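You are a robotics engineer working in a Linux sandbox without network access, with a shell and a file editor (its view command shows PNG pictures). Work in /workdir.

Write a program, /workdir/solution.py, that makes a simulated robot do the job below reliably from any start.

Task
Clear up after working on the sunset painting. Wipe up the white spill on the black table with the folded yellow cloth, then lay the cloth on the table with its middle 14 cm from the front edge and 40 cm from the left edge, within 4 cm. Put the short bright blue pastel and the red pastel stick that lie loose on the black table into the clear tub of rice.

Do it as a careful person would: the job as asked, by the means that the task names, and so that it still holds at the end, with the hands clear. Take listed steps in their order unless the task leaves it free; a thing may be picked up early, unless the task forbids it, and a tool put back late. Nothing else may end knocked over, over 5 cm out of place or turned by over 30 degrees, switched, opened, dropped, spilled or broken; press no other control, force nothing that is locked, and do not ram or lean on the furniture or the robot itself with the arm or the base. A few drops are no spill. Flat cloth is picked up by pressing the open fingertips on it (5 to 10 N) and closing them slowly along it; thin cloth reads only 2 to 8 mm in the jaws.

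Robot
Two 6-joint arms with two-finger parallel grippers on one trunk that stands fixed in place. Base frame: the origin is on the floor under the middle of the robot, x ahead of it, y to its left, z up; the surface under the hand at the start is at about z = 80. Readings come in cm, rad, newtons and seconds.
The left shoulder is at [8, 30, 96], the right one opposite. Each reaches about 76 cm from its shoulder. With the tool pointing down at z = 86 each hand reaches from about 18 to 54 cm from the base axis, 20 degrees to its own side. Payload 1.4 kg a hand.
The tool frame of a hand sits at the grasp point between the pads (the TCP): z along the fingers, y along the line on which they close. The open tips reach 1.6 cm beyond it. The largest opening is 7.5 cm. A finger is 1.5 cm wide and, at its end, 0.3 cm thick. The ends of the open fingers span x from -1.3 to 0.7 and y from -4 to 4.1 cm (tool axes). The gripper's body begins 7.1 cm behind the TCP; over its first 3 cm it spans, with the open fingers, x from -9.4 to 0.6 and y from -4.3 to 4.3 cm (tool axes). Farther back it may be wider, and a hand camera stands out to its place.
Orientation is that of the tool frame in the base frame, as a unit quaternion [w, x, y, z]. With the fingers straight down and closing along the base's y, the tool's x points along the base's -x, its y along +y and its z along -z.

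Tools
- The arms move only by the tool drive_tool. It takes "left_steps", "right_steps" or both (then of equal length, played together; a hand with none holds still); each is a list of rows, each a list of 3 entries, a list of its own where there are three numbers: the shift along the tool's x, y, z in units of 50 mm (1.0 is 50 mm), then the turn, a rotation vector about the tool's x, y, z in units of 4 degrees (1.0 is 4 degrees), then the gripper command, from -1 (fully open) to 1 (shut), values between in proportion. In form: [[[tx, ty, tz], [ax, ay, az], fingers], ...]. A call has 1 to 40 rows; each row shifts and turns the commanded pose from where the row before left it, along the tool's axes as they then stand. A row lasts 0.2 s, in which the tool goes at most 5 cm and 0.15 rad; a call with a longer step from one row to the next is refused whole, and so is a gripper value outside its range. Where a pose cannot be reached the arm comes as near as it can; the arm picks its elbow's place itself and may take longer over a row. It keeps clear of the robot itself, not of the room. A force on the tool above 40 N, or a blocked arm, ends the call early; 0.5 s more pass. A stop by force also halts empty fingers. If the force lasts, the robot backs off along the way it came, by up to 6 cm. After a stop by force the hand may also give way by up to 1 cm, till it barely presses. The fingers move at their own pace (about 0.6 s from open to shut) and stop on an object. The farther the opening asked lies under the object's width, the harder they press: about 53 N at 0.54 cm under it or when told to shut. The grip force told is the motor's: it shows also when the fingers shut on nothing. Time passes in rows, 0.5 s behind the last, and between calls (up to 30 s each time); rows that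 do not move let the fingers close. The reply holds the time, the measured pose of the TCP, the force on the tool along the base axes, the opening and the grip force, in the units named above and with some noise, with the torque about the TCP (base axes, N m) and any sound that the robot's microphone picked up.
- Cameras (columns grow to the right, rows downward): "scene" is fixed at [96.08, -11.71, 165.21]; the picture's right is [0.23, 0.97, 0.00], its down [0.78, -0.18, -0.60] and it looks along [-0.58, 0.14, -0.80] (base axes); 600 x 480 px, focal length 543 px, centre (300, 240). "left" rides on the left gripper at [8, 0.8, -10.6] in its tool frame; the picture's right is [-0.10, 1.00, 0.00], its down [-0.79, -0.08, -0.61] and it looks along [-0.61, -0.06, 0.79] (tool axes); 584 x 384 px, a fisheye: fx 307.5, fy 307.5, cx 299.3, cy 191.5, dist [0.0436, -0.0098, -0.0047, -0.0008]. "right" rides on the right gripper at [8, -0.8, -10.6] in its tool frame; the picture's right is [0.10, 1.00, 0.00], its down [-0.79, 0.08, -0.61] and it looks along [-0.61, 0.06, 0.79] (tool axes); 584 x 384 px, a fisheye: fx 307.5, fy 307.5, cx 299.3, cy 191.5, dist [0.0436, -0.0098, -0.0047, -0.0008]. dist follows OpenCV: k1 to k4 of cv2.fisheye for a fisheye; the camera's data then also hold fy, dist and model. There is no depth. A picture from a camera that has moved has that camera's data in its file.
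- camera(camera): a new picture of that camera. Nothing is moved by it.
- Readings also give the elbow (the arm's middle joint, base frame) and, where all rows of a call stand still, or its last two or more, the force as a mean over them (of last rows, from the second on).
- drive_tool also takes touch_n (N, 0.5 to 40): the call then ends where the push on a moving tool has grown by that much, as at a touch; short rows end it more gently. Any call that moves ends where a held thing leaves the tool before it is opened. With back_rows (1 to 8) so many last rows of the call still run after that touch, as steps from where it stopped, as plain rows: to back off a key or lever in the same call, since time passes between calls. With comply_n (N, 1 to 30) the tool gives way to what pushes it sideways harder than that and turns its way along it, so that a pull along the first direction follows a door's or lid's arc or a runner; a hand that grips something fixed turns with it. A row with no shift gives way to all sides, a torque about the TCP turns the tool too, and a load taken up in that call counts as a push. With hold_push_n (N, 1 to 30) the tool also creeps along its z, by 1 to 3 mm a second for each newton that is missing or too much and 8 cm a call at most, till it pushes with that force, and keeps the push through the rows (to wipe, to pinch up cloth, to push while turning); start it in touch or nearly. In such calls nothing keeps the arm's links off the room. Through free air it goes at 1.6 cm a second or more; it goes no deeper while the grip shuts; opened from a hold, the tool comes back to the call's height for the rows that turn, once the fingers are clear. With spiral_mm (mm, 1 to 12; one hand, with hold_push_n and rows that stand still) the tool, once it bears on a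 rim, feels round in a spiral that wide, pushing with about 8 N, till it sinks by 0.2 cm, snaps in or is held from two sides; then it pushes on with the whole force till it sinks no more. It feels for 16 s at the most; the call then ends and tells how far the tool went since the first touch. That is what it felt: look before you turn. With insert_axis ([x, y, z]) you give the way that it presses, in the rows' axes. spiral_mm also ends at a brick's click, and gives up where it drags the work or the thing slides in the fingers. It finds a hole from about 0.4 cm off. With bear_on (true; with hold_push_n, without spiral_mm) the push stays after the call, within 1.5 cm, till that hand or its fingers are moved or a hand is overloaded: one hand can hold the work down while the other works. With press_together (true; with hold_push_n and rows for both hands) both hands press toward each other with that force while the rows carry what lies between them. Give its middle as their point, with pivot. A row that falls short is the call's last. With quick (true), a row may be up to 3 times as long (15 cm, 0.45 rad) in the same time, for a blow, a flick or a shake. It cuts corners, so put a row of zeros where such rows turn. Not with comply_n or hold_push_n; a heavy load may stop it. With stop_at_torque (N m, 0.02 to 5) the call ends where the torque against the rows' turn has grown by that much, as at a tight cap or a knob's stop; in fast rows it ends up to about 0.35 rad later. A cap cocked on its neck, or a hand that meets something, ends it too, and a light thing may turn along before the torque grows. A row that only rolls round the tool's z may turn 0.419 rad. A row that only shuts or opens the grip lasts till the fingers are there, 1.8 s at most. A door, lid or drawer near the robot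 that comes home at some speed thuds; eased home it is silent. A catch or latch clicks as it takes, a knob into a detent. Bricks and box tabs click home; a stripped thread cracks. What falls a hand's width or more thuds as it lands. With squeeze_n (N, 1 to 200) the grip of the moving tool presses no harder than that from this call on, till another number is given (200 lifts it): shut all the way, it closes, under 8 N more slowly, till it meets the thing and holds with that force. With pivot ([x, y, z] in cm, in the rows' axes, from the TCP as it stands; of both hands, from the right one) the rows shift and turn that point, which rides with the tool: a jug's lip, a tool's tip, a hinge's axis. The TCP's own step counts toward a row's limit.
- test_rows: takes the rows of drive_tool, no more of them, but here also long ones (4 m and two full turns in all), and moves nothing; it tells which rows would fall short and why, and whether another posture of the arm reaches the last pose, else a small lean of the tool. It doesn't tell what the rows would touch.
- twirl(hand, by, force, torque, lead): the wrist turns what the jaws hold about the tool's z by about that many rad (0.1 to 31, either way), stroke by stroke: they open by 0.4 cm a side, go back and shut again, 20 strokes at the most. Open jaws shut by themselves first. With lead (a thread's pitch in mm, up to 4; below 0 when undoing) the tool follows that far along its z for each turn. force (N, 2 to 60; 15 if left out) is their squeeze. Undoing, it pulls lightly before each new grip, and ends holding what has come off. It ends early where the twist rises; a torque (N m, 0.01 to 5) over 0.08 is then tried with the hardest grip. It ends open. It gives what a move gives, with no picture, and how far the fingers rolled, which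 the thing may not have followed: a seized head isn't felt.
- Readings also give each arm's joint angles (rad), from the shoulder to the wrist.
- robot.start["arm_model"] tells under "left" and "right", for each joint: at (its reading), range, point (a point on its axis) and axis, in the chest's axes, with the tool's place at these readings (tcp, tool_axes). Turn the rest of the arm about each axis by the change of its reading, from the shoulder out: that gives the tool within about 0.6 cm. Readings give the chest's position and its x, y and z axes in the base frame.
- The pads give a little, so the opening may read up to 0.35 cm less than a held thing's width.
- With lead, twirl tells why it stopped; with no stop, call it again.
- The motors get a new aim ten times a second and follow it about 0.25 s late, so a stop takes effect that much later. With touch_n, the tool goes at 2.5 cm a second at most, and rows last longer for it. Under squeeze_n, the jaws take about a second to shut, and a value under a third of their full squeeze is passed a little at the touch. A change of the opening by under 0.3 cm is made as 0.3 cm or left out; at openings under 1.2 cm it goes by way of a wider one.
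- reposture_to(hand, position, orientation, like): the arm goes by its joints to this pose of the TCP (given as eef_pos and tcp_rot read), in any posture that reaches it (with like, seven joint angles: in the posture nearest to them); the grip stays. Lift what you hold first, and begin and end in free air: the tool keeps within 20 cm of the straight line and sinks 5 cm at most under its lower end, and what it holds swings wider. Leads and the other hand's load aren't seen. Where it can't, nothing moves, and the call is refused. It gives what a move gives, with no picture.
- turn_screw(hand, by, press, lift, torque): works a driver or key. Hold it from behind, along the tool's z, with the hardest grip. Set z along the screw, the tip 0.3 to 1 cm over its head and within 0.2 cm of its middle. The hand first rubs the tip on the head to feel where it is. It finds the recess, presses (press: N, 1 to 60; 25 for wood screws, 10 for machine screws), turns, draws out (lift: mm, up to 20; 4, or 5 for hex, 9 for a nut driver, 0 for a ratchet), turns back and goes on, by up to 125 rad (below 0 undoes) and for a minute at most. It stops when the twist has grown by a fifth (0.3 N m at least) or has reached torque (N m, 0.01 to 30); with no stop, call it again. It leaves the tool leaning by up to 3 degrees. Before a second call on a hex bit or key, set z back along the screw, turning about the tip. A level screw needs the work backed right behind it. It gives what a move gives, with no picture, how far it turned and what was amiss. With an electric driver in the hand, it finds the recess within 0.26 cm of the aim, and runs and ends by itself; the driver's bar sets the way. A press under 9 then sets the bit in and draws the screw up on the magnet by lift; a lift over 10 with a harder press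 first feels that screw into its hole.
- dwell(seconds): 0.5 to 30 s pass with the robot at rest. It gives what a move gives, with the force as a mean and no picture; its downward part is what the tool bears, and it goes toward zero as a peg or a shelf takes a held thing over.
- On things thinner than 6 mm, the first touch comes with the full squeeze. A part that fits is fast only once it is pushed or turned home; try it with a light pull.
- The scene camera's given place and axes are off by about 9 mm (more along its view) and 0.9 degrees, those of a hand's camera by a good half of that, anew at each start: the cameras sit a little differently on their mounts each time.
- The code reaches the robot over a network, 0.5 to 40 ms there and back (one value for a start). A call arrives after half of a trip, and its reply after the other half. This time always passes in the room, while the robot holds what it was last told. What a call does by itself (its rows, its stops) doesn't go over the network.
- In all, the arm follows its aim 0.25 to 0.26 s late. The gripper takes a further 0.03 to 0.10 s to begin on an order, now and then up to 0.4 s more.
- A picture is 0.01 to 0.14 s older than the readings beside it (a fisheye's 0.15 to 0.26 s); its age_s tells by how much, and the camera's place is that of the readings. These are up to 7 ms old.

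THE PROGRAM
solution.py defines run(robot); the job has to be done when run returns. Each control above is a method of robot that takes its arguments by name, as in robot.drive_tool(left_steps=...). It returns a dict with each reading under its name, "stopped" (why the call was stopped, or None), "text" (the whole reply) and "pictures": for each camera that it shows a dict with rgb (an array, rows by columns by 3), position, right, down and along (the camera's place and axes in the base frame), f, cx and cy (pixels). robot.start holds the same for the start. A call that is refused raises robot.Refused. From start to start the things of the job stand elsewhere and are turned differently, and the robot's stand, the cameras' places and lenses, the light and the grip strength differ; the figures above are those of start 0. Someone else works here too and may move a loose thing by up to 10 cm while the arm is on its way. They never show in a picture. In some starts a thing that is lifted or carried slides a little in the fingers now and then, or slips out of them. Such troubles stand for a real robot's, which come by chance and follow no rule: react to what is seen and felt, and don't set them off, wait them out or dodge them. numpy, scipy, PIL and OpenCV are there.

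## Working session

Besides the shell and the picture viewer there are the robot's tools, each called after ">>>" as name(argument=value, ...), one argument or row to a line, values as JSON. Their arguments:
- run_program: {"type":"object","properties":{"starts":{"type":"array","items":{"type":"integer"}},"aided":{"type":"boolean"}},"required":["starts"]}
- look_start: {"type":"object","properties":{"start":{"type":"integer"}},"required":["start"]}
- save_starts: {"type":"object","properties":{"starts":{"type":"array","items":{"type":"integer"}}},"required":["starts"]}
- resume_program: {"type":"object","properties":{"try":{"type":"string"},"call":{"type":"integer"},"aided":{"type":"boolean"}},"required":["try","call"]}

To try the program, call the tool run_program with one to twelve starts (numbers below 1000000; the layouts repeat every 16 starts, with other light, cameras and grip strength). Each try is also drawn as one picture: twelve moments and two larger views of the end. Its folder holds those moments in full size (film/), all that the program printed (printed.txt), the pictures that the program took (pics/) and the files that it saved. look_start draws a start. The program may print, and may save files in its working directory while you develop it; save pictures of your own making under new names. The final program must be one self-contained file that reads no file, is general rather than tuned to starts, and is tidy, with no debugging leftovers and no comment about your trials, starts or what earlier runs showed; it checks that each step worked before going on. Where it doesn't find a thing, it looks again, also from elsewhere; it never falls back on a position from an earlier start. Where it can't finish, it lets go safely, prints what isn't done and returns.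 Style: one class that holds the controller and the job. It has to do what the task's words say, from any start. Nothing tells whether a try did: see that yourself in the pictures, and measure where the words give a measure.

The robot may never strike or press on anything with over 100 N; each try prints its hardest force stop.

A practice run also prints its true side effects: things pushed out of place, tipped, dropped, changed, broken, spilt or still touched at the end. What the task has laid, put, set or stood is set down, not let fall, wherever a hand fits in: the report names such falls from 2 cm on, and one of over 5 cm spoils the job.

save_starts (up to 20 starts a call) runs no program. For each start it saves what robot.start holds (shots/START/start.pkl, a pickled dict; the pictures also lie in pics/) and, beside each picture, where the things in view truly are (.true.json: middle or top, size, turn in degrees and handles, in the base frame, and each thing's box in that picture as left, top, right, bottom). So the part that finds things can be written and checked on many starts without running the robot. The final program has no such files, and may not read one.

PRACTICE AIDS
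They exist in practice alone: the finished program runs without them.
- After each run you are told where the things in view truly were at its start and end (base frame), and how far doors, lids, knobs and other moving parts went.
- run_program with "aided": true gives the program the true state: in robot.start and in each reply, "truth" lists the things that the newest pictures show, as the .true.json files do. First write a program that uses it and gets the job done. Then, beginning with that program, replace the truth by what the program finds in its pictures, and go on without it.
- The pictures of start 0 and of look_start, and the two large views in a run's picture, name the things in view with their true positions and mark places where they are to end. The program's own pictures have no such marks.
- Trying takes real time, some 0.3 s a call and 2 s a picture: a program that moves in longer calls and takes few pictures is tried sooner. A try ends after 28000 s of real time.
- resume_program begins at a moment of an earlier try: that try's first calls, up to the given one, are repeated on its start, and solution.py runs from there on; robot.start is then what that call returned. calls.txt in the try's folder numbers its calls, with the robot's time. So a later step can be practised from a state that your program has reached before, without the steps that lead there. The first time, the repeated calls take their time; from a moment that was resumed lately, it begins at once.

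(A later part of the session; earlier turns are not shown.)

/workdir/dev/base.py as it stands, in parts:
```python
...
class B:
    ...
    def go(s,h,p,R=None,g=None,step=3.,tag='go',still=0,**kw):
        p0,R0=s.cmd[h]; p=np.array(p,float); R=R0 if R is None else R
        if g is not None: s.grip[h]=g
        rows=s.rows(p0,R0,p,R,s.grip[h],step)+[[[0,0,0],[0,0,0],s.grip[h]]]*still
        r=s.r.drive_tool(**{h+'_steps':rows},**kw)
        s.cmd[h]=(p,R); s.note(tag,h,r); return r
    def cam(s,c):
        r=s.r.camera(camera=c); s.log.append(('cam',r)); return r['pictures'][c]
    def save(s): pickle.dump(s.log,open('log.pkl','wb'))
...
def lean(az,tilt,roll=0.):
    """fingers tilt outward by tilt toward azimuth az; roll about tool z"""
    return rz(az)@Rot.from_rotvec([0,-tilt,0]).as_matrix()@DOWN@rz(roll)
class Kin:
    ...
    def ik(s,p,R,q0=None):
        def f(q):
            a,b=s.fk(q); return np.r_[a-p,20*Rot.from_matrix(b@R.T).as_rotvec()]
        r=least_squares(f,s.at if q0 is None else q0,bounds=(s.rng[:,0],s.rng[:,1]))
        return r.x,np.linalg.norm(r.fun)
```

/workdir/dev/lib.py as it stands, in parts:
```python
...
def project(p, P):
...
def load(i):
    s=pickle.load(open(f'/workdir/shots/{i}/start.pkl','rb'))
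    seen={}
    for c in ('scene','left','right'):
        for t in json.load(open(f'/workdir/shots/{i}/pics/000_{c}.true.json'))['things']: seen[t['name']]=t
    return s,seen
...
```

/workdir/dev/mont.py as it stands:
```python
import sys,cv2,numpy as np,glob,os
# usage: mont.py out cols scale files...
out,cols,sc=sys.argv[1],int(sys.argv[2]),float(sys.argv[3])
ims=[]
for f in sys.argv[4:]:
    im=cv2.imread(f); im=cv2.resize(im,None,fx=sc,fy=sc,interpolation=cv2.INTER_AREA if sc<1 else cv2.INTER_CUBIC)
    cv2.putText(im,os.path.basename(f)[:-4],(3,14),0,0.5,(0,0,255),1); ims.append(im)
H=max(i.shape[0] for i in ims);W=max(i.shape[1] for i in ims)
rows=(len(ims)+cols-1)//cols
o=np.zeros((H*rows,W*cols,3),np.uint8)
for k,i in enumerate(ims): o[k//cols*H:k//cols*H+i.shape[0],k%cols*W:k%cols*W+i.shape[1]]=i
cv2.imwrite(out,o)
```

>>> run_program(
  starts=[0],
  aided=true,
)

```text
start 0: the program ran to its end; ended at 35 s after 29 calls; force stops 0; side effects: none; picture: runs/004_start0/film.png
truly, at the start (base frame, cm): folded cleaning cloth middle [48.8, 29.3, 81.0], turned -176.0 degrees; work table top [81.5, 4.6, 80.0], turned -90.0 degrees; cobalt pastel middle [40.7, -12.4, 80.6], turned -100.0 degrees; rice tub middle [47.4, -30.0, 82.6], turned -21.0 degrees; scarlet pastel middle [53.5, -11.7, 80.6], turned 172.0 degrees; lavender pastel middle [41.6, -30.3, 80.8], turned -12.0 degrees; terracotta pastel middle [40.5, -32.6, 80.9], turned -12.0 degrees; pale green pastel middle [42.0, -31.4, 80.9], turned -9.0 degrees; yellow pastel middle [43.4, -30.2, 80.9], turned -60.0 degrees; pink pastel middle [43.6, -28.1, 80.9], turned -27.0 degrees; brown pastel middle [44.3, -34.0, 81.1], turned -39.0 degrees; red pastel middle [45.1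, -32.7, 80.9], turned -37.0 degrees; orange pastel middle [46.3, -30.9, 80.9], turned -179.0 degrees; vermilion pastel middle [47.2, -33.0, 80.9], turned -41.0 degrees; mauve pastel middle [46.0, -25.3, 80.9], turned -68.0 degrees; slate grey pastel middle [49.8, -29.4, 81.1], turned -14.0 degrees
truly, at the end (base frame, cm): folded cleaning cloth middle [54.8, 32.6, 81.0], turned -156.0 degrees; work table top [81.5, 4.6, 80.0], turned -90.0 degrees; cobalt pastel middle [40.7, -12.4, 80.6], turned -100.0 degrees; rice tub middle [47.4, -30.0, 82.6], turned -21.0 degrees; scarlet pastel middle [53.5, -11.7, 80.6], turned 172.0 degrees; lavender pastel middle [41.6, -30.3, 80.8], turned -12.0 degrees; terracotta pastel middle [40.5, -32.6, 80.9], turned -12.0 degrees; pale green pastel middle [42.0, -31.4, 80.9], turned -9.0 degrees; yellow pastel middle [43.4, -30.2, 80.9], turned -60.0 degrees; pink pastel middle [43.6, -28.1, 80.9], turned -27.0 degrees; brown pastel middle [44.3, -34.0, 81.1], turned -39.0 degrees; red pastel middle [45.1, -32.7, 80.9], turned -37.0 degrees; orange pastel middle [46.3, -30.9, 80.9], turned -179.0 degrees; vermilion pastel middle [47.2, -33.0, 80.9], turned -41.0 degrees; mauve pastel middle [46.0, -25.3, 80.9], turned -68.0 degrees; slate grey pastel middle [49.8, -29.4, 81.1], turned -14.0 degrees
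over t 1.5 p [48.72 29.18 89.56] dp [-0.08 -0.12 -0.44] dR [0.39 1.08 0.1 ] F [1.0, 0.6, -0.8] gap 7.51 0.0 stop None []
low t 2.5 p [49.01 29.2  86.59] dp [ 0.21 -0.1   0.59] dR [ 0.39 -0.57  0.15] F [-0.3, -1.1, 3.0] gap 7.51 0.0 stop None []
press 84 t 4.2 p [49.01 29.21 84.59] dp [ 0.21 -0.09  0.59] dR [ 0.41 -0.46  0.15] F [-0.7, -0.8, 2.0] gap 7.51 0.0 stop None []
[0.19, -0.39, 2.28]
press 83 t 5.5 p [49.02 29.22 84.51] dp [ 0.22 -0.08  1.51] dR [ 0.37 -0.57  0.26] F [-0.7, -0.6, 6.2] gap 7.47 0.1 stop None []
[-0.54, -0.58, 7.49]
press 82 t 6.8 p [49.01 29.23 84.39] dp [ 0.21 -0.07  2.39] dR [ 0.37 -0.57  0.26] F [-0.3, -1.2, 11.7] gap 7.47 0.0 stop None []
[0.24, -0.51, 13.46]
press 81 t 8.2 p [49.   29.27 84.29] dp [ 0.2  -0.03  3.29] dR [ 0.45 -0.81  0.29] F [-1.6, -0.8, 18.0] gap 7.47 0.1 stop None []
[-2.38, -0.67, 17.5]
press 80 t 9.5 p [49.04 29.24 84.19] dp [ 0.24 -0.06  4.19] dR [ 0.55 -1.16  0.69] F [-6.2, -2.1, 20.3] gap 7.47 0.0 stop None []
[-5.2, -1.38, 21.44]
   TRUE [48.8, 29.3, 81.0] -176.0 0 [79.9, 82.1]
slide t 11.8 p [50.63 25.69 84.25] dp [-0.17  4.39  4.25] dR [ 6.21 -0.84  2.03] F [-9.1, 12.7, 22.9] gap 7.4 0.0 stop None []
   TRUE [50.1, 27.3, 81.1] -174.0 3 [79.7, 82.6]
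slide t 14.2 p [53.41 18.18 84.56] dp [0.41 4.88 4.56] dR [ 7.99 -1.91  3.02] F [-7.7, 9.6, 16.2] gap 7.44 0.1 stop None []
   TRUE [52.4, 21.6, 81.1] -173.0 2 [79.8, 82.4]
slide t 16.7 p [55.43  8.82 84.88] dp [2.43 4.82 4.88] dR [ 7.35 -6.1   3.93] F [-9.2, 12.5, 13.1] gap 7.51 0.4 stop None []
   TRUE [54.4, 14.0, 82.3] -173.0 29 [78.9, 85.6]
slide t 20.9 p [56.99 18.4  84.82] dp [ 3.99 -3.6   4.82] dR [ -6.02 -10.54  -3.67] F [2.7, -5.0, 8.2] gap 7.44 0.0 stop None []
   TRUE [56.1, 20.2, 81.0] -175.0 0 [79.9, 82.2]
slide t 25.0 p [56.42  8.44 84.96] dp [3.42 4.44 4.96] dR [ 6.41 -8.25  4.25] F [-1.9, 8.6, 10.0] gap 7.51 0.0 stop None []
slide t 29.2 p [56.71 18.16 84.81] dp [ 3.71 -3.84  4.81] dR [-6.14 -9.94 -3.84] F [1.5, -6.9, 9.3] gap 7.44 0.1 stop None []
   TRUE [56.7, 19.3, 81.1] -170.0 1 [79.8, 82.3]
slide t 32.1 p [56.38 30.34 84.61] dp [ 4.38 -2.66  4.61] dR [ -3.51 -11.02  -4.06] F [2.2, -4.2, 9.3] gap 7.47 0.1 stop None []
   TRUE [56.8, 30.7, 81.1] -164.0 2 [79.8, 82.4]
up t 34.9 p [49.9  32.66 89.18] dp [-0.1  -0.34 -0.82] dR [-0.43  0.83 -0.65] F [-0.4, -0.4, -2.4] gap 7.51 0.1 stop None []
   TRUE [54.8, 32.6, 81.0] -156.0 0 [79.9, 82.1]
```

```bash
cd /workdir; ls runs/004_start0/pics/*.png; python dev/mont.py view/m.png 3 0.9 $(ls runs/004_start0/pics/*.png | tail -n +5)
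```

```text
runs/004_start0/pics/000_left.png
runs/004_start0/pics/000_right.png
runs/004_start0/pics/000_scene.png
runs/004_start0/pics/003_left.png
runs/004_start0/pics/010_left.png
runs/004_start0/pics/011_scene.png
runs/004_start0/pics/013_scene.png
runs/004_start0/pics/014_left.png
runs/004_start0/pics/016_scene.png
runs/004_start0/pics/018_scene.png
runs/004_start0/pics/020_scene.png
runs/004_start0/pics/021_left.png
runs/004_start0/pics/025_scene.png
runs/004_start0/pics/026_left.png
runs/004_start0/pics/028_scene.png
runs/004_start0/pics/030_scene.png
runs/004_start0/pics/031_left.png
```

View /workdir/view/m.png

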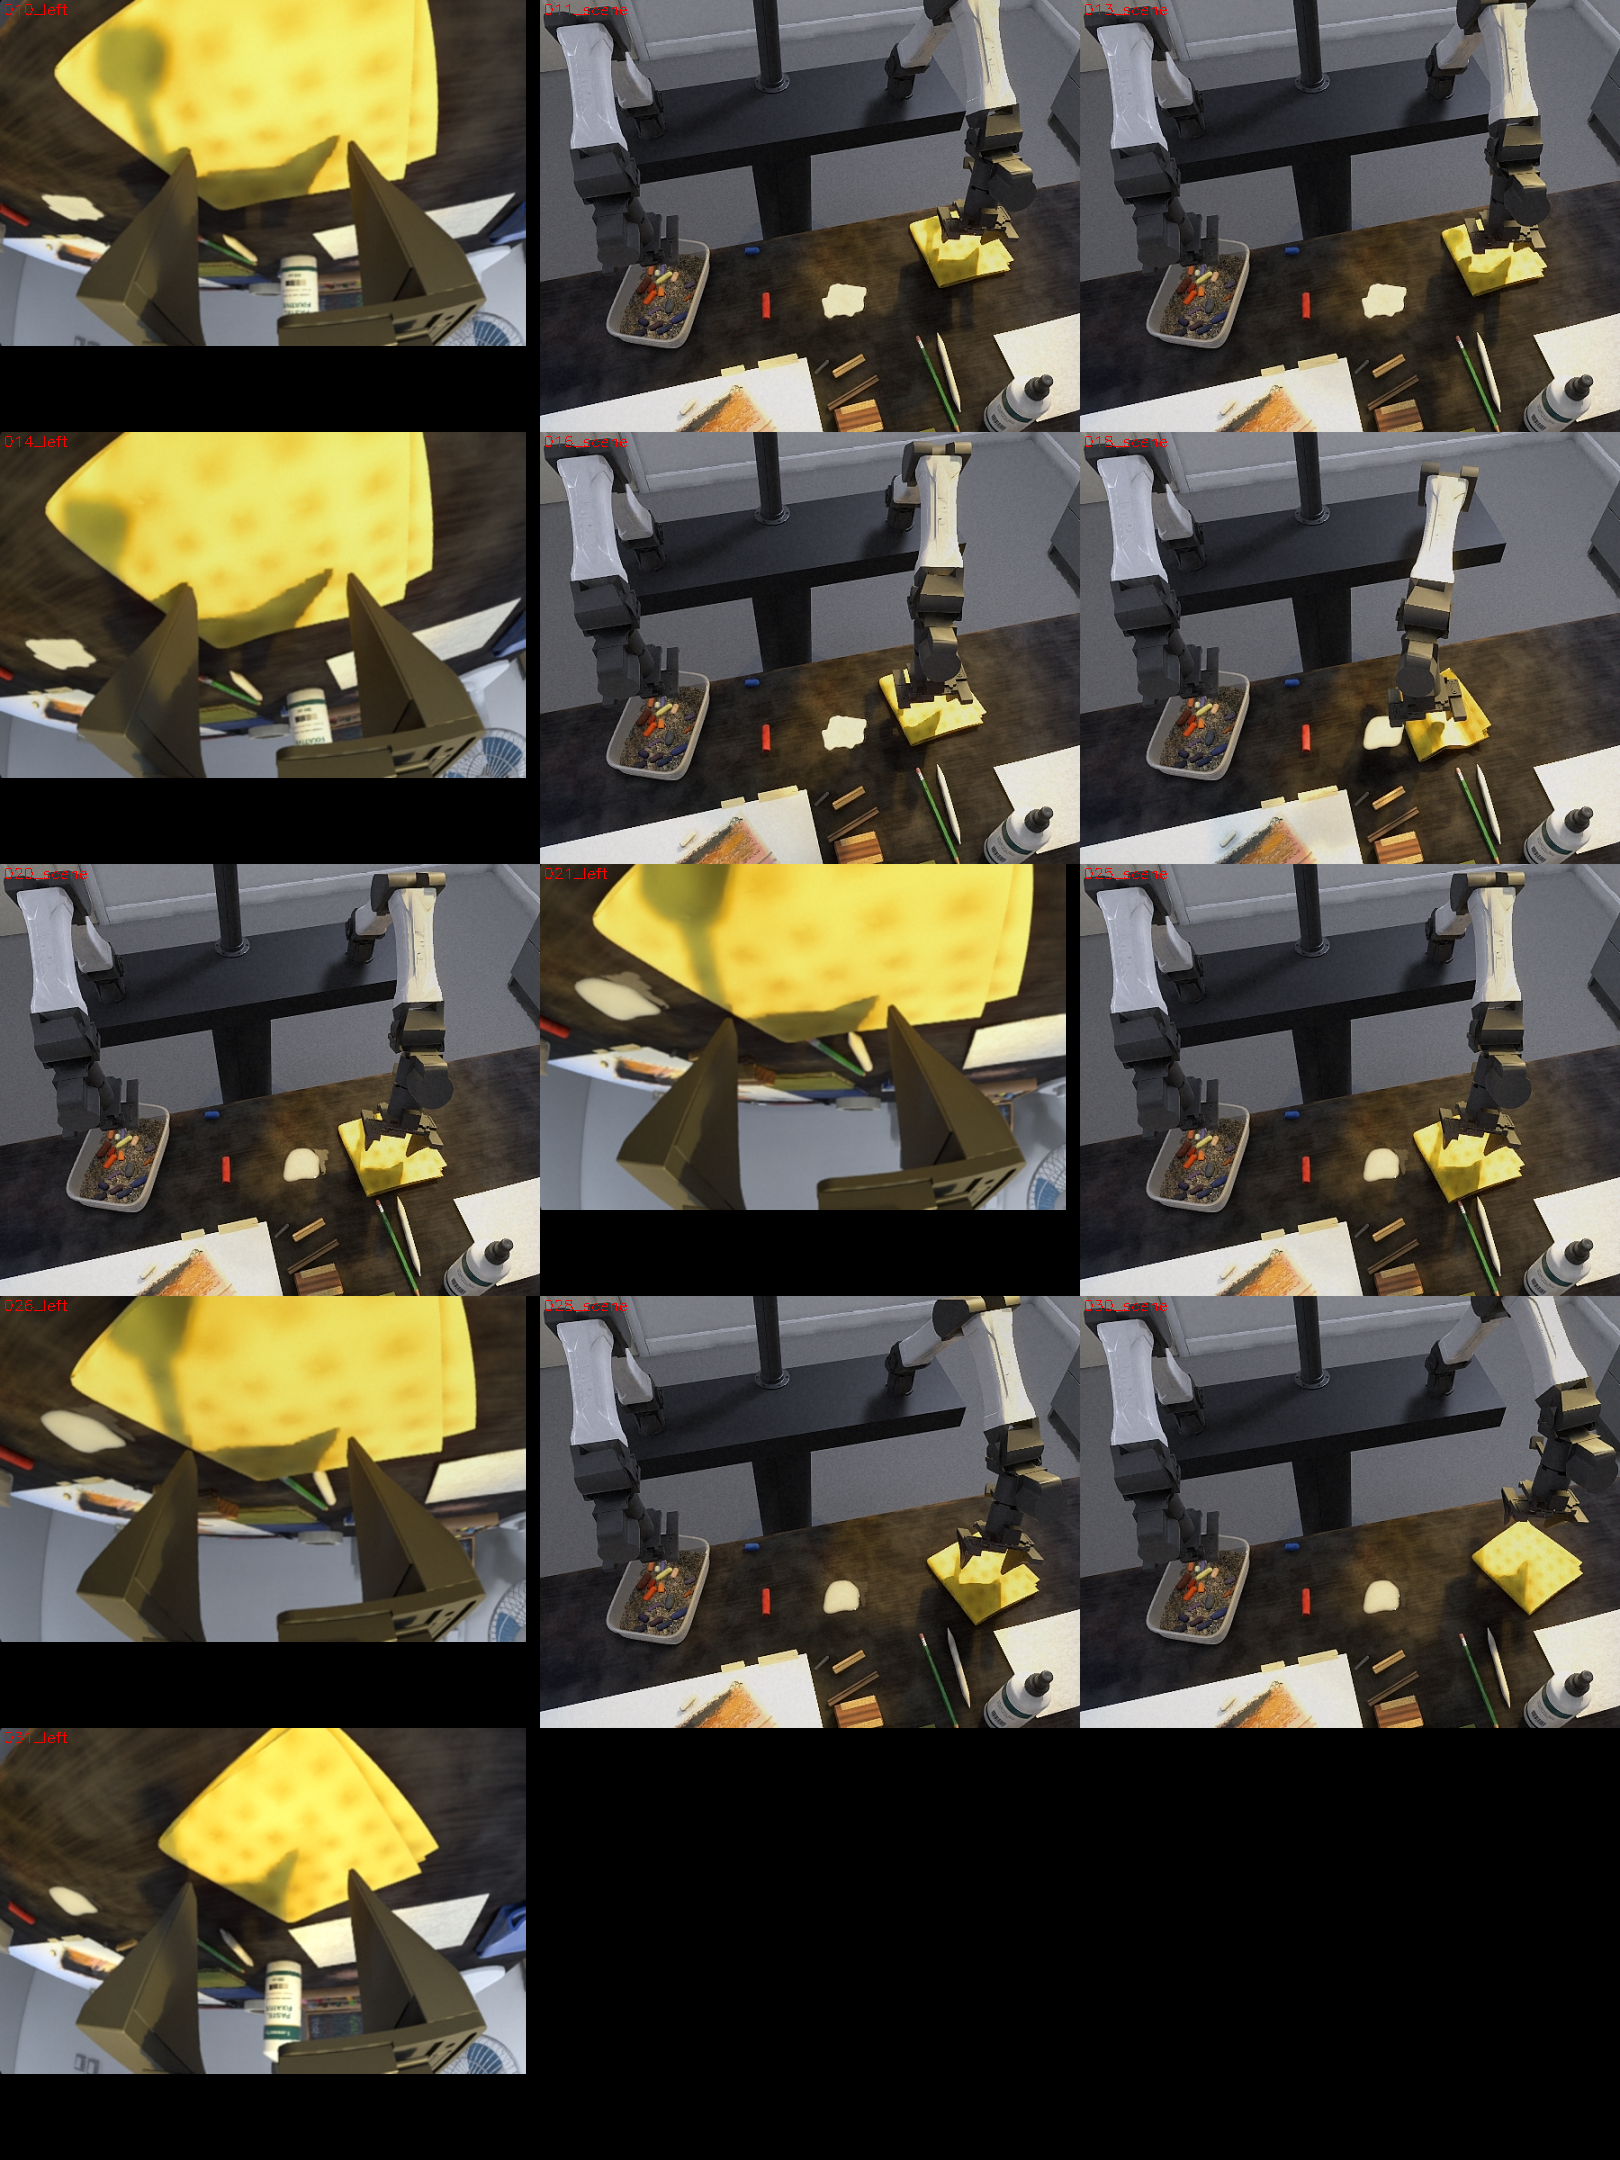

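```bash
cd /workdir; python -c "
import cv2,numpy as np
o=[]
for n in ('016','018','020','025'):
    im=cv2.imread(f'runs/004_start0/pics/{n}_scene.png')[215:400,290:520]
    o.append(cv2.resize(im,None,fx=3,fy=3,interpolation=cv2.INTER_CUBIC))
cv2.imwrite('view/m.png',np.vstack([np.hstack(o[:2]),np.hstack(o[2:])]))
"
```

```text
(no output)
```

View /workdir/view/m.png

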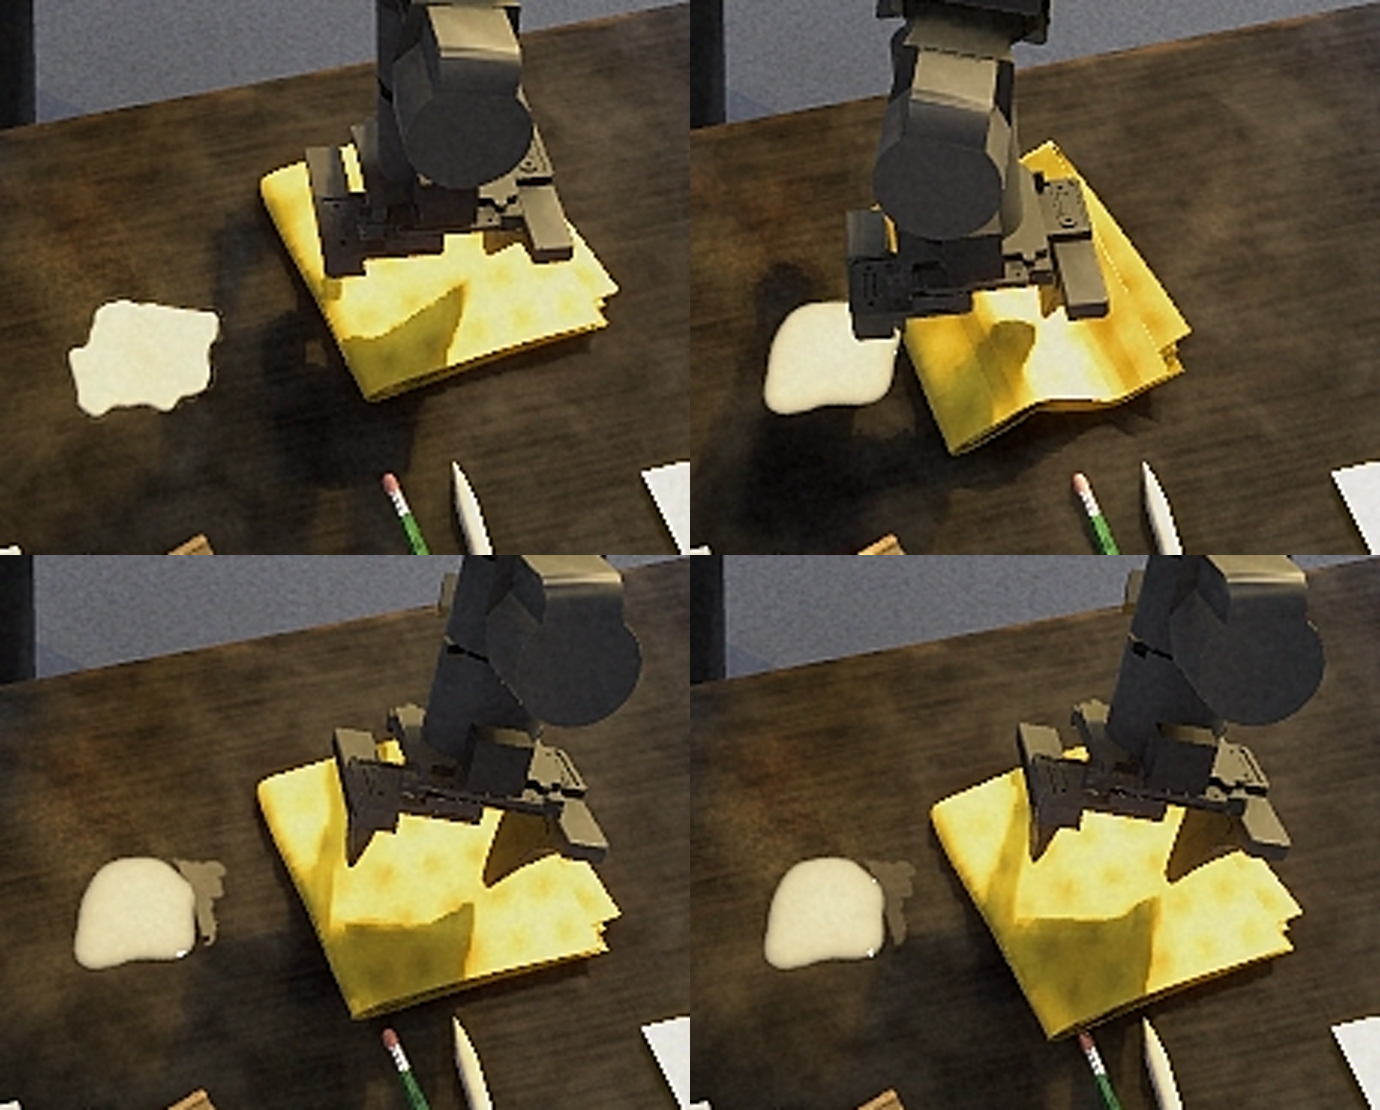

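```bash
cd /workdir/dev; cat >> lib.py <<'EOF'
from scipy.spatial.transform import Rotation as Rot
from scipy.optimize import least_squares
np.set_printoptions(precision=2, suppress=True, linewidth=200)
def quat(q): return Rot.from_quat([q[1],q[2],q[3],q[0]]).as_matrix()
def moved(p,x,about=None):
    R=Rot.from_rotvec(np.radians(x[:3])).as_matrix(); q=dict(p)
    a=p['position'] if about is None else about
    q['position']=a+R@(p['position']-a)+x[3:6]
    for k in('right','down','along'): q[k]=R@p[k]
    return q
def corners(t):
    s=np.array(t['size'])/2; c=np.array(t['centre'])
    R=Rot.from_euler('z',t['yaw'],degrees=True).as_matrix()
    return np.array([c+R@(s*[a,b,d]) for a in(-1,1) for b in(-1,1) for d in(-1,1)])
def boxres(p,things):
    r=[];H,W=p['rgb'].shape[:2]
    for t in things:
        if 'centre' not in t or 'box' not in t: continue
        uv=project(p,corners(t)); b=np.r_[uv.min(0),uv.max(0)]; tb=np.array(t['box'],float)
        ok=(tb>0)&(tb<[W-1,H-1,W-1,H-1])
        r+=list((b-tb)[ok])
    return np.array(r)
EOF
cat > c1.py <<'EOF'
from lib import *
for i in range(16):
    s,_=load(i)
    for c in('scene','right','left'):
        p=s['pictures'][c]; th=json.load(open(f'../shots/{i}/pics/000_{c}.true.json'))['things']
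        ab=None if c=='scene' else np.array(s[c+'_eef_pos'])
        r0=boxres(p,th)
        f=least_squares(lambda x:np.r_[boxres(moved(p,x,ab),th),x*0.1],np.zeros(6))
        print(i,c,len(r0),'rms0 %.1f rms %.1f'%(r0.std(),f.fun[:-6].std()),f.x)
EOF
python c1.py
```

```text
0 scene 60 rms0 6.2 rms 2.7 [ 0.94  3.83 -0.03  6.18 -2.76 -2.82]
0 right 58 rms0 10.3 rms 5.1 [-5.01 -0.98 -7.79 -1.39  1.6   1.96]
0 left 15 rms0 9.3 rms 6.1 [ 1.52  1.53  2.84 -1.69 -0.62  1.27]
1 scene 40 rms0 6.0 rms 2.0 [ 1.95  7.   -1.91 10.9  -1.78 -2.91]
1 right 58 rms0 8.6 rms 5.4 [-3.98 -6.29 -4.47 -1.5   1.47  0.53]
1 left 11 rms0 22.2 rms 7.8 [ 5.26 -8.38 -3.14 -6.37 12.03  9.59]
2 scene 60 rms0 9.0 rms 2.5 [-0.33  3.93  0.05  5.24  2.51 -3.38]
2 right 50 rms0 7.4 rms 6.1 [-3.14 -1.21 -0.22 -1.39  0.27 -0.01]
2 left 15 rms0 14.6 rms 6.2 [  3.36 -16.26   2.07  -1.58  -0.63   1.21]
3 scene 60 rms0 4.2 rms 2.3 [ 2.34  6.64 -1.19  8.99 -4.36 -5.36]
3 right 54 rms0 7.5 rms 4.6 [-1.49 -2.6   1.04 -1.59  0.05  0.89]
3 left 22 rms0 9.2 rms 4.4 [ 4.8  -2.47  4.45 -3.62 -1.31  2.63]
4 scene 56 rms0 14.3 rms 2.7 [ 1.08  6.68  0.43 13.66 -2.38 -6.73]
4 right 54 rms0 11.5 rms 8.3 [ -5.73 -10.56  -2.72  -2.33   1.24  -0.  ]
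4 left 21 rms0 11.0 rms 6.9 [ 2.73 -5.93  0.81 -1.44  1.04  2.28]
5 scene 52 rms0 3.1 rms 2.2 [ 2.89  3.99 -1.16  7.89 -1.    4.8 ]
5 right 58 rms0 11.3 rms 9.4 [-5.96 -1.94 -1.91 -0.88 -0.18  0.78]
5 left 10 rms0 25.9 rms 4.9 [-28.68  -5.36 -45.31  24.06  18.85 -13.19]
6 scene 60 rms0 6.1 rms 2.3 [ 1.5   1.56 -0.95  4.64 -1.59 -1.07]
6 right 46 rms0 10.6 rms 7.5 [ 0.78 -2.68 -1.33 -0.16  0.85 -1.31]
6 left 16 rms0 16.6 rms 7.9 [-8.76 14.22 -3.75  0.63  6.14  8.8 ]
7 scene 60 rms0 8.9 rms 2.2 [ 3.03  4.88 -0.96  9.28 -4.79 -2.76]
7 right 55 rms0 9.8 rms 5.1 [-1.45  0.97 -6.54 -1.31  0.39  1.32]
7 left 13 rms0 11.5 rms 9.8 [ 3.7  -9.12  3.33 -3.41 -0.93  0.42]
8 scene 60 rms0 2.3 rms 1.5 [-1.02  0.99  0.72  1.56 -0.28  4.31]
8 right 53 rms0 10.8 rms 5.1 [ 3.04 -0.11 -0.26 -0.96  0.74  1.  ]
8 left 8 rms0 11.9 rms 0.9 [ 2.29  0.33  2.03 -2.16 -0.61  3.44]
9 scene 60 rms0 4.2 rms 2.5 [-0.36  4.13  1.56  7.5   2.41 -1.86]
9 right 39 rms0 11.3 rms 5.8 [-0.31 -3.59  0.56 -1.65  1.89  0.58]
9 left 9 rms0 25.9 rms 20.0 [  4.62 -15.12   1.62  -1.89   0.41  -2.32]
10 scene 56 rms0 3.3 rms 2.2 [ 2.73  5.33 -1.62  9.78 -4.86 -2.06]
10 right 54 rms0 8.9 rms 6.2 [-1.64 -5.68 -4.27 -1.45  0.9  -0.18]
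10 left 8 rms0 31.2 rms 12.4 [-48.89   1.87 -56.91  36.57  23.98 -27.42]
11 scene 60 rms0 3.1 rms 2.0 [-1.27  7.51  0.25 10.79  0.65 -3.35]
11 right 58 rms0 9.5 rms 7.6 [-3.49 -0.62 -3.18 -1.61  1.05  1.07]
11 left 28 rms0 10.3 rms 5.4 [ 4.57 -7.3  -1.63 -2.48 -0.32  1.45]
12 scene 60 rms0 4.7 rms 2.6 [-4.07  3.42  1.01  7.06  4.7   5.21]
12 right 54 rms0 9.9 rms 5.5 [-4.79 -4.76  0.22 -1.52  1.65  0.78]
12 left 17 rms0 7.9 rms 5.9 [ 0.59 -3.11 -1.78 -1.42 -0.45  0.22]
13 scene 60 rms0 4.0 rms 2.3 [-2.44  6.11  1.26  9.31  4.44 -3.86]
13 right 58 rms0 8.8 rms 7.9 [-0.17 -5.14 -2.63 -0.78  0.24 -0.74]
13 left 14 rms0 13.7 rms 3.9 [-1.16 -2.46  1.76 -1.28  0.6   3.55]
14 scene 60 rms0 6.6 rms 2.3 [-0.2   3.86  0.92  4.76  3.1  -4.34]
14 right 54 rms0 11.8 rms 7.4 [ 1.56  1.61 -3.09 -0.43  0.52  0.28]
14 left 11 rms0 13.9 rms 7.8 [ 7.23  2.35  1.49 -1.92 -1.07  4.1 ]
15 scene 36 rms0 3.2 rms 1.6 [ 2.73  3.45 -1.17 10.63  0.08  5.43]
15 right 58 rms0 9.6 rms 6.1 [-2.25 -5.22  1.86 -2.12  0.36  0.01]
15 left 22 rms0 11.4 rms 4.2 [  4.88 -10.37   1.61  -3.67  -1.34   1.35]
```

```bash
cd /workdir; cat dev/base.py > solution.py; cat >> solution.py <<'EOF'
def run(robot):
    b=B(robot)
    rad=np.radians
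    def pose(h,r,az,z,tilt,roll=0,azt=None):
        sy=30 if h=='left' else -30
        p=np.array([6+r*np.cos(rad(az)),sy+r*np.sin(rad(az)),z])
        return p,lean(rad(az if azt is None else azt),rad(tilt),rad(roll))
    def visit(h,*a):
        p,R=pose(h,*a); q,e=K[h].ik(p,R)
        if e>0.1: print('unreach',a,e); return
        b.go(h,p,R,tag='v%s'%(a,),still=2); b.cam(h)
    K={h:Kin(robot.start,h) for h in('left','right')}
    b.go('left',*pose('left',30,40,96,0)); b.go('right',*pose('right',30,-40,96,0)); b.cam('scene')
    for h,s in(('left',-1),('right',1)):
        for a in [(32,-s*30,96,0),(32,0,96,0),(32,s*20,96,0),(36,s*40,96,0),(40,s*35,92,0),(44,s*30,89,0),(44,s*30,89,0,50),(44,s*30,89,0,-50),(48,s*25,90,15),(54,s*25,89,25),(40,s*15,92,0),(44,0,90,0),(36,s*10,100,10),(32,s*20,96,0)]:
            visit(h,*a)
        b.go(h,*pose(h,30,-s*40,96,0))
    b.save()
EOF
```

```text
(no output)
```

>>> run_program(
  starts=[0,4,9],
  aided=true,
)

```text
start 0: the program ran to its end; ended at 66 s after 61 calls; force stops 0; side effects: cloth was laid on the spill, not wiped over it; picture: runs/005_start0/film.png
truly, at the start (base frame, cm): folded cleaning cloth middle [48.8, 29.3, 81.0], turned -176.0 degrees; work table top [81.5, 4.6, 80.0], turned -90.0 degrees; cobalt pastel middle [40.7, -12.4, 80.6], turned -100.0 degrees; rice tub middle [47.4, -30.0, 82.6], turned -21.0 degrees; scarlet pastel middle [53.5, -11.7, 80.6], turned 172.0 degrees; lavender pastel middle [41.6, -30.3, 80.8], turned -12.0 degrees; terracotta pastel middle [40.5, -32.6, 80.9], turned -12.0 degrees; pale green pastel middle [42.0, -31.4, 80.9], turned -9.0 degrees; yellow pastel middle [43.4, -30.2, 80.9], turned -60.0 degrees; pink pastel middle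 [43.6, -28.1, 80.9], turned -27.0 degrees; brown pastel middle [44.3, -34.0, 81.1], turned -39.0 degrees; red pastel middle [45.1, -32.7, 80.9], turned -37.0 degrees; orange pastel middle [46.3, -30.9, 80.9], turned -179.0 degrees; vermilion pastel middle [47.2, -33.0, 80.9], turned -41.0 degrees; mauve pastel middle [46.0, -25.3, 80.9], turned -68.0 degrees; slate grey pastel middle [49.8, -29.4, 81.1], turned -14.0 degrees
truly, at the end (base frame, cm): folded cleaning cloth middle [48.8, 29.3, 81.0], turned -176.0 degrees; cobalt pastel middle [40.7, -12.4, 80.6], turned -100.0 degrees; rice tub middle [47.4, -30.0, 82.6], turned -21.0 degrees; scarlet pastel middle [53.5, -11.7, 80.6], turned 172.0 degrees; terracotta pastel middle [40.5, -32.6, 80.9], turned -12.0 degrees; brown pastel middle [44.3, -34.0, 81.1], turned -39.0 degrees; pale green pastel middle [42.0, -31.4, 80.9], turned -9.0 degrees; lavender pastel middle [41.6, -30.3, 80.8], turned -12.0 degrees; red pastel middle [45.1, -32.7, 80.9], turned -37.0 degrees; yellow pastel middle [43.4, -30.2, 80.9], turned -60.0 degrees; vermilion pastel middle [47.2, -33.0, 80.9], turned -41.0 degrees; orange pastel middle [46.3, -30.9, 80.9], turned -179.0 degrees; pink pastel middle [43.6, -28.1, 80.9], turned -27.0 degrees; violet pastel middle [50.1, -32.2, 80.8], turned -67.0 degrees; deep violet pastel middle [51.9, -34.2, 81.0], turned -132.0 degrees; slate grey pastel middle [49.8, -29.4, 81.1], turned -14.0 degrees
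 0.2 stop None []
v(36, -10, 100, 10) t 30.8 p [41.57 23.67 99.88] dp [ 0.12 -0.08 -0.12] dR [-0.01  0.56  0.09] F [5.2, -0.6, 3.1] gap 7.51 0.1 stop None []
v(32, -20, 96, 0) t 32.4 p [36.11 19.07 95.83] dp [ 0.04  0.01 -0.17] dR [0.1  0.56 0.42] F [-0.2, 0.3, -1.3] gap 7.51 0.0 stop None []
go t 35.1 p [28.89 49.36 96.21] dp [-0.09  0.08  0.21] dR [ 0.54  0.2  -0.38] F [-3.8, -4.0, -2.6] gap 7.51 0.1 stop None []
v(32, -30, 96, 0) t 36.4 p [ 33.66 -46.    96.04] dp [-0.05  0.    0.04] dR [-0.09 -0.33 -0.16] F [-3.7, 1.7, -1.3] gap 7.51 0.1 stop None []
v(32, 0, 96, 0) t 38.6 p [ 37.9  -29.99  96.18] dp [-0.1   0.01  0.18] dR [ 0.23 -0.11  0.  ] F [-5.0, -1.0, -2.8] gap 7.51 0.1 stop None []
v(32, 20, 96, 0) t 40.3 p [ 35.91 -19.1   96.  ] dp [-0.16 -0.04  0.  ] dR [0.21 0.15 0.04] F [-3.5, -1.4, -1.8] gap 7.51 0.2 stop None []
v(36, 40, 96, 0) t 42.3 p [33.44 -6.93 96.24] dp [-0.14 -0.07  0.24] dR [ 0.44 -0.21 -0.12] F [-3.7, -3.3, -1.8] gap 7.51 0.0 stop None []
v(40, 35, 92, 0) t 43.8 p [38.52 -7.08 92.31] dp [-0.25 -0.02  0.31] dR [0.11 0.03 0.02] F [-3.7, -3.3, -1.1] gap 7.51 0.1 stop None []
v(44, 30, 89, 0) t 45.4 p [44.1  -7.88 89.35] dp [-0.01  0.12  0.35] dR [ 0.26 -0.52  0.13] F [-6.9, -3.6, -0.9] gap 7.51 0.1 stop None []
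v(44, 30, 89, 0, 50) t 47.9 p [43.92 -7.99 88.47] dp [-0.19  0.01 -0.53] dR [-0.42  0.89  0.66] F [6.8, 2.8, 0.9] gap 7.51 0.1 stop None []
v(44, 30, 89, 0, -50) t 51.8 p [44.05 -8.16 88.55] dp [-0.06 -0.16 -0.45] dR [-0.43  0.69 -0.55] F [3.7, 1.3, -1.7] gap 7.51 0.0 stop None []
v(48, 25, 90, 15) t 54.6 p [49.3  -9.57 89.47] dp [-0.2   0.14 -0.53] dR [-0.03  0.74  0.53] F [5.8, 2.6, 0.5] gap 7.51 0.0 stop None []
v(54, 25, 89, 25) t 56.1 p [54.64 -7.27 89.35] dp [-0.3  -0.09  0.35] dR [-0.19  0.1   0.28] F [-6.9, -2.0, -1.1] gap 7.51 0.0 stop None []
v(40, 15, 92, 0) t 58.3 p [ 44.67 -19.52  91.56] dp [ 0.03  0.13 -0.44] dR [0.17 0.48 0.06] F [4.6, 1.1, 0.2] gap 7.51 0.0 stop None []
v(44, 0, 90, 0) t 60.0 p [ 50.02 -30.02  90.42] dp [ 0.02 -0.02  0.42] dR [ 0.11 -0.46  0.  ] F [-8.0, 0.0, -1.1] gap 7.51 0.1 stop None []
v(36, 10, 100, 10) t 62.0 p [ 41.56 -23.84  99.76] dp [ 0.11 -0.09 -0.24] dR [ 0.14  0.46 -0.2 ] F [0.2, -0.2, -0.6] gap 7.51 0.0 stop None []
v(32, 20, 96, 0) t 63.5 p [ 36.19 -19.14  95.9 ] dp [ 0.12 -0.08 -0.1 ] dR [ 0.07  0.25 -0.08] F [0.5, -0.3, 1.0] gap 7.51 0.0 stop None []
go t 66.2 p [ 28.85 -49.18  96.07] dp [-0.13  0.1   0.07] dR [-0.12 -0.32  0.12] F [-4.9, 5.5, -3.0] gap 7.51 0.1 stop None []

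start 4: the program ran to its end; ended at 67 s after 61 calls; force stops 0; side effects: cloth was laid on the spill, not wiped over it; picture: runs/005_start4/film.png
truly, at the start (base frame, cm): folded cleaning cloth middle [46.1, 26.5, 81.0], turned 142.0 degrees; work table top [81.5, 4.6, 80.0], turned -90.0 degrees; cobalt pastel middle [54.8, -15.0, 80.6], turned 68.0 degrees; rice tub middle [48.1, -33.4, 82.6], turned 122.0 degrees; scarlet pastel middle [55.7, -9.1, 80.6], turned -44.0 degrees; indigo pastel middle [42.5, -32.2, 81.0], turned 72.0 degrees; navy pastel middle [42.9, -28.9, 80.9], turned 68.0 degrees; aubergine pastel middle [44.7, -28.4, 80.9], turned 73.0 degrees; slate grey pastel middle [45.8, -32.5, 81.1], turned 129.0 degrees; black pastel middle [45.7, -25.4, 81.0], turned 72.0 degrees; violet pastel middle [47.3, -30.0, 80.8], turned 76.0 degrees; deep violet pastel middle [47.0, -27.3, 81.0], turned 12.0 degrees; tangerine pastel middle [44.7, -35.7, 80.8], turned 85.0 degrees; peach pastel middle [44.5, -37.8, 80.9], turned 86.0 degrees; orange pastel middle [49.5, -33.3, 80.9], turned -36.0 degrees; vermilion pastel middle [50.1, -31.2, 80.9], turned 102.0 degrees
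truly, at the end (base frame, cm): folded cleaning cloth middle [46.1, 26.5, 81.0], turned 142.0 degrees; work table top [81.5, 4.6, 80.0], turned -90.0 degrees; cobalt pastel middle [54.8, -15.0, 80.6], turned 68.0 degrees; rice tub middle [48.1, -33.4, 82.6], turned 122.0 degrees; scarlet pastel middle [55.7, -9.1, 80.6], turned -44.0 degrees; peach pastel middle [44.5, -37.8, 80.9], turned 86.0 degrees; tangerine pastel middle [44.7, -35.7, 80.8], turned 85.0 degrees; mauve pastel middle [46.4, -38.0, 80.9], turned 75.0 degrees; indigo pastel middle [42.5, -32.2, 81.0], turned 72.0 degrees; slate grey pastel middle [45.8, -32.5, 81.1], turned 129.0 degrees; pink pastel middle [50.0, -37.1, 80.9], turned 117.0 degrees; navy pastel middle [42.9, -28.9, 80.9], turned 68.0 degrees; aubergine pastel middle [44.7, -28.4, 80.9], turned 73.0 degrees; orange pastel middle [49.5, -33.3, 80.9], turned -36.0 degrees; yellow pastel middle [51.4, -35.7, 80.9], turned 83.0 degrees; violet pastel middle [47.3, -30.0, 80.8], turned 76.0 degrees
49 0.1 stop None []
v(36, -10, 100, 10) t 31.4 p [41.75 23.62 99.99] dp [ 0.3  -0.13 -0.01] dR [-0.16 -0.01 -0.04] F [3.6, 1.0, 2.0] gap 7.49 0.0 stop None []
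v(32, -20, 96, 0) t 32.9 p [36.15 18.99 96.03] dp [ 0.08 -0.07  0.03] dR [-0.09  0.13 -0.04] F [4.1, -1.4, 0.2] gap 7.49 0.1 stop None []
go t 35.7 p [28.79 49.45 96.  ] dp [-0.19  0.17  0.  ] dR [ 0.36  0.01 -0.01] F [1.4, 0.2, -0.1] gap 7.49 0.0 stop None []
v(32, -30, 96, 0) t 37.0 p [ 33.45 -46.01  96.23] dp [-0.26 -0.01  0.23] dR [-0.14 -0.08 -0.27] F [-4.1, 2.4, -1.6] gap 7.49 0.1 stop None []
v(32, 0, 96, 0) t 39.2 p [ 38.07 -30.12  96.15] dp [ 0.07 -0.12  0.15] dR [ 0.23 -0.34 -0.34] F [-4.0, 0.8, -1.2] gap 7.49 0.0 stop None []
v(32, 20, 96, 0) t 41.0 p [ 35.97 -19.23  96.13] dp [-0.1  -0.17  0.13] dR [ 0.11  0.02 -0.3 ] F [-3.2, 0.1, -0.9] gap 7.49 0.0 stop None []
v(36, 40, 96, 0) t 43.0 p [33.55 -6.98 96.23] dp [-0.03 -0.12  0.23] dR [ 0.19 -0.18 -0.48] F [-5.0, -2.9, -2.5] gap 7.49 0.1 stop None []
v(40, 35, 92, 0) t 44.6 p [38.47 -7.11 92.35] dp [-0.3  -0.05  0.35] dR [ 0.03 -0.11  0.17] F [-5.8, -4.0, -1.8] gap 7.49 0.0 stop None []
v(44, 30, 89, 0) t 46.1 p [44.04 -7.97 89.31] dp [-0.07  0.03  0.31] dR [ 0.23 -0.41  0.13] F [-1.9, 0.1, -0.2] gap 7.49 0.0 stop None []
v(44, 30, 89, 0, 50) t 48.7 p [44.02 -7.93 88.47] dp [-0.09  0.07 -0.53] dR [-0.35  0.64  0.42] F [6.0, 3.6, 0.5] gap 7.49 0.1 stop None []
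v(44, 30, 89, 0, -50) t 52.7 p [44.15 -8.19 88.43] dp [ 0.04 -0.19 -0.57] dR [-0.81  0.97 -0.87] F [6.4, 4.0, 0.4] gap 7.49 0.1 stop None []
v(48, 25, 90, 15) t 55.5 p [49.3  -9.59 89.36] dp [-0.2   0.12 -0.64] dR [-0.4   0.78  0.6 ] F [4.8, 2.6, 0.4] gap 7.49 0.0 stop None []
v(54, 25, 89, 25) t 57.1 p [54.83 -7.12 89.4 ] dp [-0.11  0.06  0.4 ] dR [-0.08  0.13  0.31] F [-6.7, -2.9, -1.5] gap 7.49 0.2 stop None []
v(40, 15, 92, 0) t 59.3 p [ 44.89 -19.56  91.59] dp [ 0.25  0.09 -0.41] dR [0.04 0.58 0.06] F [6.4, 2.3, 1.3] gap 7.49 0.2 stop None []
v(44, 0, 90, 0) t 61.0 p [ 50.1  -30.04  90.34] dp [ 0.1  -0.04  0.34] dR [ 0.11 -0.46  0.23] F [-8.6, 0.3, -1.4] gap 7.49 0.0 stop None []
v(36, 10, 100, 10) t 63.0 p [ 41.61 -24.    99.5 ] dp [ 0.16 -0.25 -0.5 ] dR [ 0.14  0.57 -0.31] F [4.2, 0.7, 1.5] gap 7.49 0.2 stop None []
v(32, 20, 96, 0) t 64.6 p [ 36.5  -19.1   95.96] dp [ 0.43 -0.04 -0.04] dR [ 0.06 -0.34 -0.3 ] F [2.2, 0.8, 1.5] gap 7.49 0.1 stop None []
go t 67.4 p [ 28.82 -48.93  95.83] dp [-0.16  0.35 -0.17] dR [-0.15 -0.07  0.12] F [-4.3, 4.0, -3.4] gap 7.49 0.0 stop None []

start 9: the program ran to its end; ended at 67 s after 61 calls; force stops 0; side effects: cloth was laid on the spill, not wiped over it; picture: runs/005_start9/film.png
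truly, at the start (base frame, cm): folded cleaning cloth middle [52.2, 24.3, 81.0], turned -22.0 degrees; work table top [81.5, -0.4, 80.0], turned -90.0 degrees; cobalt pastel middle [39.0, -17.6, 80.6], turned -85.0 degrees; rice tub middle [49.8, -42.1, 82.6], turned -157.0 degrees; scarlet pastel middle [55.7, -12.3, 80.6], turned 26.0 degrees; brown pastel middle [49.2, -37.0, 81.1], turned -174.0 degrees; vermilion pastel middle [47.9, -39.8, 80.9], turned -176.0 degrees; deep violet pastel middle [43.6, -42.3, 81.0], turned 93.0 degrees; red pastel middle [49.5, -38.6, 80.9], turned -172.0 degrees; black pastel middle [41.5, -43.3, 81.0], turned 153.0 degrees; violet pastel middle [46.3, -42.4, 80.8], turned 157.0 degrees; terracotta pastel middle [52.9, -35.4, 80.9], turned -147.0 degrees; orange pastel middle [49.9, -40.7, 80.9], turned 46.0 degrees; pale green pastel middle [52.6, -37.2, 80.9], turned -144.0 degrees; aubergine pastel middle [44.3, -44.7, 80.9], turned 154.0 degrees; yellow pastel middle [52.5, -39.2, 80.9], turned 165.0 degrees
truly, at the end (base frame, cm): folded cleaning cloth middle [52.2, 24.3, 81.0], turned -22.0 degrees; work table top [81.5, -0.4, 80.0], turned -90.0 degrees; cobalt pastel middle [39.0, -17.6, 80.6], turned -85.0 degrees; rice tub middle [49.8, -42.1, 82.6], turned -157.0 degrees; scarlet pastel middle [55.7, -12.3, 80.6], turned 26.0 degrees; black pastel middle [41.5, -43.3, 81.0], turned 153.0 degrees; navy pastel middle [44.6, -46.6, 80.9], turned 150.0 degrees; aubergine pastel middle [44.3, -44.7, 80.9], turned 154.0 degrees; deep violet pastel middle [43.6, -42.3, 81.0], turned 93.0 degrees; violet pastel middle [46.3, -42.4, 80.8], turned 157.0 degrees; indigo pastel middle [47.8, -47.4, 81.0], turned 153.0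 degrees; slate grey pastel middle [48.6, -44.3, 81.1], turned -149.0 degrees; vermilion pastel middle [47.9, -39.8, 80.9], turned -176.0 degrees; orange pastel middle [49.9, -40.7, 80.9], turned 46.0 degrees; tangerine pastel middle [51.5, -45.8, 80.8], turned 167.0 degrees; red pastel middle [49.5, -38.6, 80.9], turned -172.0 degrees
 7.49 0.1 stop None []
v(36, -10, 100, 10) t 31.2 p [41.58 23.98 99.92] dp [ 0.13  0.23 -0.08] dR [-0.13  0.57  0.2 ] F [4.2, 0.0, 2.3] gap 7.49 0.1 stop None []
v(32, -20, 96, 0) t 32.7 p [36.22 18.93 96.07] dp [ 0.15 -0.13  0.07] dR [-0.34  0.06  0.19] F [1.8, -1.5, 1.2] gap 7.49 0.0 stop None []
go t 35.5 p [28.84 49.15 95.99] dp [-0.14 -0.13 -0.01] dR [ 0.11  0.04 -0.48] F [-4.9, -4.7, -2.9] gap 7.49 0.1 stop None []
v(32, -30, 96, 0) t 36.8 p [ 33.69 -45.97  96.14] dp [-0.02  0.03  0.14] dR [-0.31 -0.27 -0.13] F [-4.5, 1.7, -3.0] gap 7.49 0.1 stop None []
v(32, 0, 96, 0) t 39.0 p [ 37.9  -30.03  96.25] dp [-0.1  -0.03  0.25] dR [ 0.34 -0.23 -0.11] F [-4.4, 0.0, -1.5] gap 7.49 0.1 stop None []
v(32, 20, 96, 0) t 40.8 p [ 35.73 -19.01  95.94] dp [-0.34  0.05 -0.06] dR [0.32 0.17 0.17] F [-1.5, -0.9, -0.9] gap 7.49 0.1 stop None []
v(36, 40, 96, 0) t 42.8 p [33.62 -6.63 96.1 ] dp [0.04 0.23 0.1 ] dR [ 0.58  0.09 -0.23] F [-3.4, -4.1, -2.5] gap 7.49 0.1 stop None []
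v(40, 35, 92, 0) t 44.3 p [38.66 -7.04 92.26] dp [-0.11  0.02  0.26] dR [-0.03  0.11 -0.09] F [-6.0, -4.0, -1.6] gap 7.49 0.0 stop None []
v(44, 30, 89, 0) t 45.9 p [44.01 -7.88 89.24] dp [-0.1   0.12  0.24] dR [ 0.12 -0.44  0.13] F [-4.2, -1.9, -1.2] gap 7.49 0.1 stop None []
v(44, 30, 89, 0, 50) t 48.5 p [43.94 -7.86 88.45] dp [-0.17  0.14 -0.55] dR [-0.35  0.64  0.42] F [5.9, 3.3, 0.1] gap 7.49 0.0 stop None []
v(44, 30, 89, 0, -50) t 52.5 p [44.21 -8.1  88.48] dp [ 0.1  -0.1  -0.52] dR [-0.52  0.61 -0.39] F [3.2, 2.7, -0.1] gap 7.49 0.1 stop None []
v(48, 25, 90, 15) t 55.2 p [49.34 -9.47 89.32] dp [-0.16  0.24 -0.68] dR [-0.19  0.94  0.53] F [6.1, 2.3, 0.7] gap 7.49 0.1 stop None []
v(54, 25, 89, 25) t 56.8 p [54.85 -7.11 89.22] dp [-0.09  0.07  0.22] dR [ 0.1  -0.06  0.21] F [-6.7, -2.3, -0.9] gap 7.49 0.1 stop None []
v(40, 15, 92, 0) t 59.0 p [ 44.72 -19.43  91.62] dp [ 0.08  0.22 -0.38] dR [ 0.05  0.47 -0.05] F [3.2, 0.7, -1.4] gap 7.49 0.1 stop None []
v(44, 0, 90, 0) t 60.8 p [ 49.99 -29.93  90.27] dp [-0.01  0.07  0.27] dR [ 0.   -0.57  0.34] F [1.5, -0.5, 0.3] gap 7.49 0.1 stop None []
v(36, 10, 100, 10) t 62.7 p [ 41.62 -23.68  99.68] dp [ 0.17  0.07 -0.32] dR [ 0.04  0.22 -0.09] F [4.6, 0.2, 2.1] gap 7.49 0.0 stop None []
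v(32, 20, 96, 0) t 64.3 p [ 36.29 -18.97  96.12] dp [0.22 0.09 0.12] dR [ 0.38 -0.17  0.04] F [0.9, -0.4, 1.8] gap 7.49 0.0 stop None []
go t 67.2 p [ 29.   -48.98  96.12] dp [0.02 0.3  0.12] dR [-0.11  0.04  0.23] F [-5.9, 5.0, -2.4] gap 7.49 0.0 stop None []
```

```bash
cd /workdir; python dev/mont.py view/m.png 4 0.75 $(ls runs/005_start4/pics/*_left.png | tail -n +2 | head -12) $(ls runs/005_start4/pics/*_right.png | tail -n +3 | head -12)
```

```text
(no output)
```

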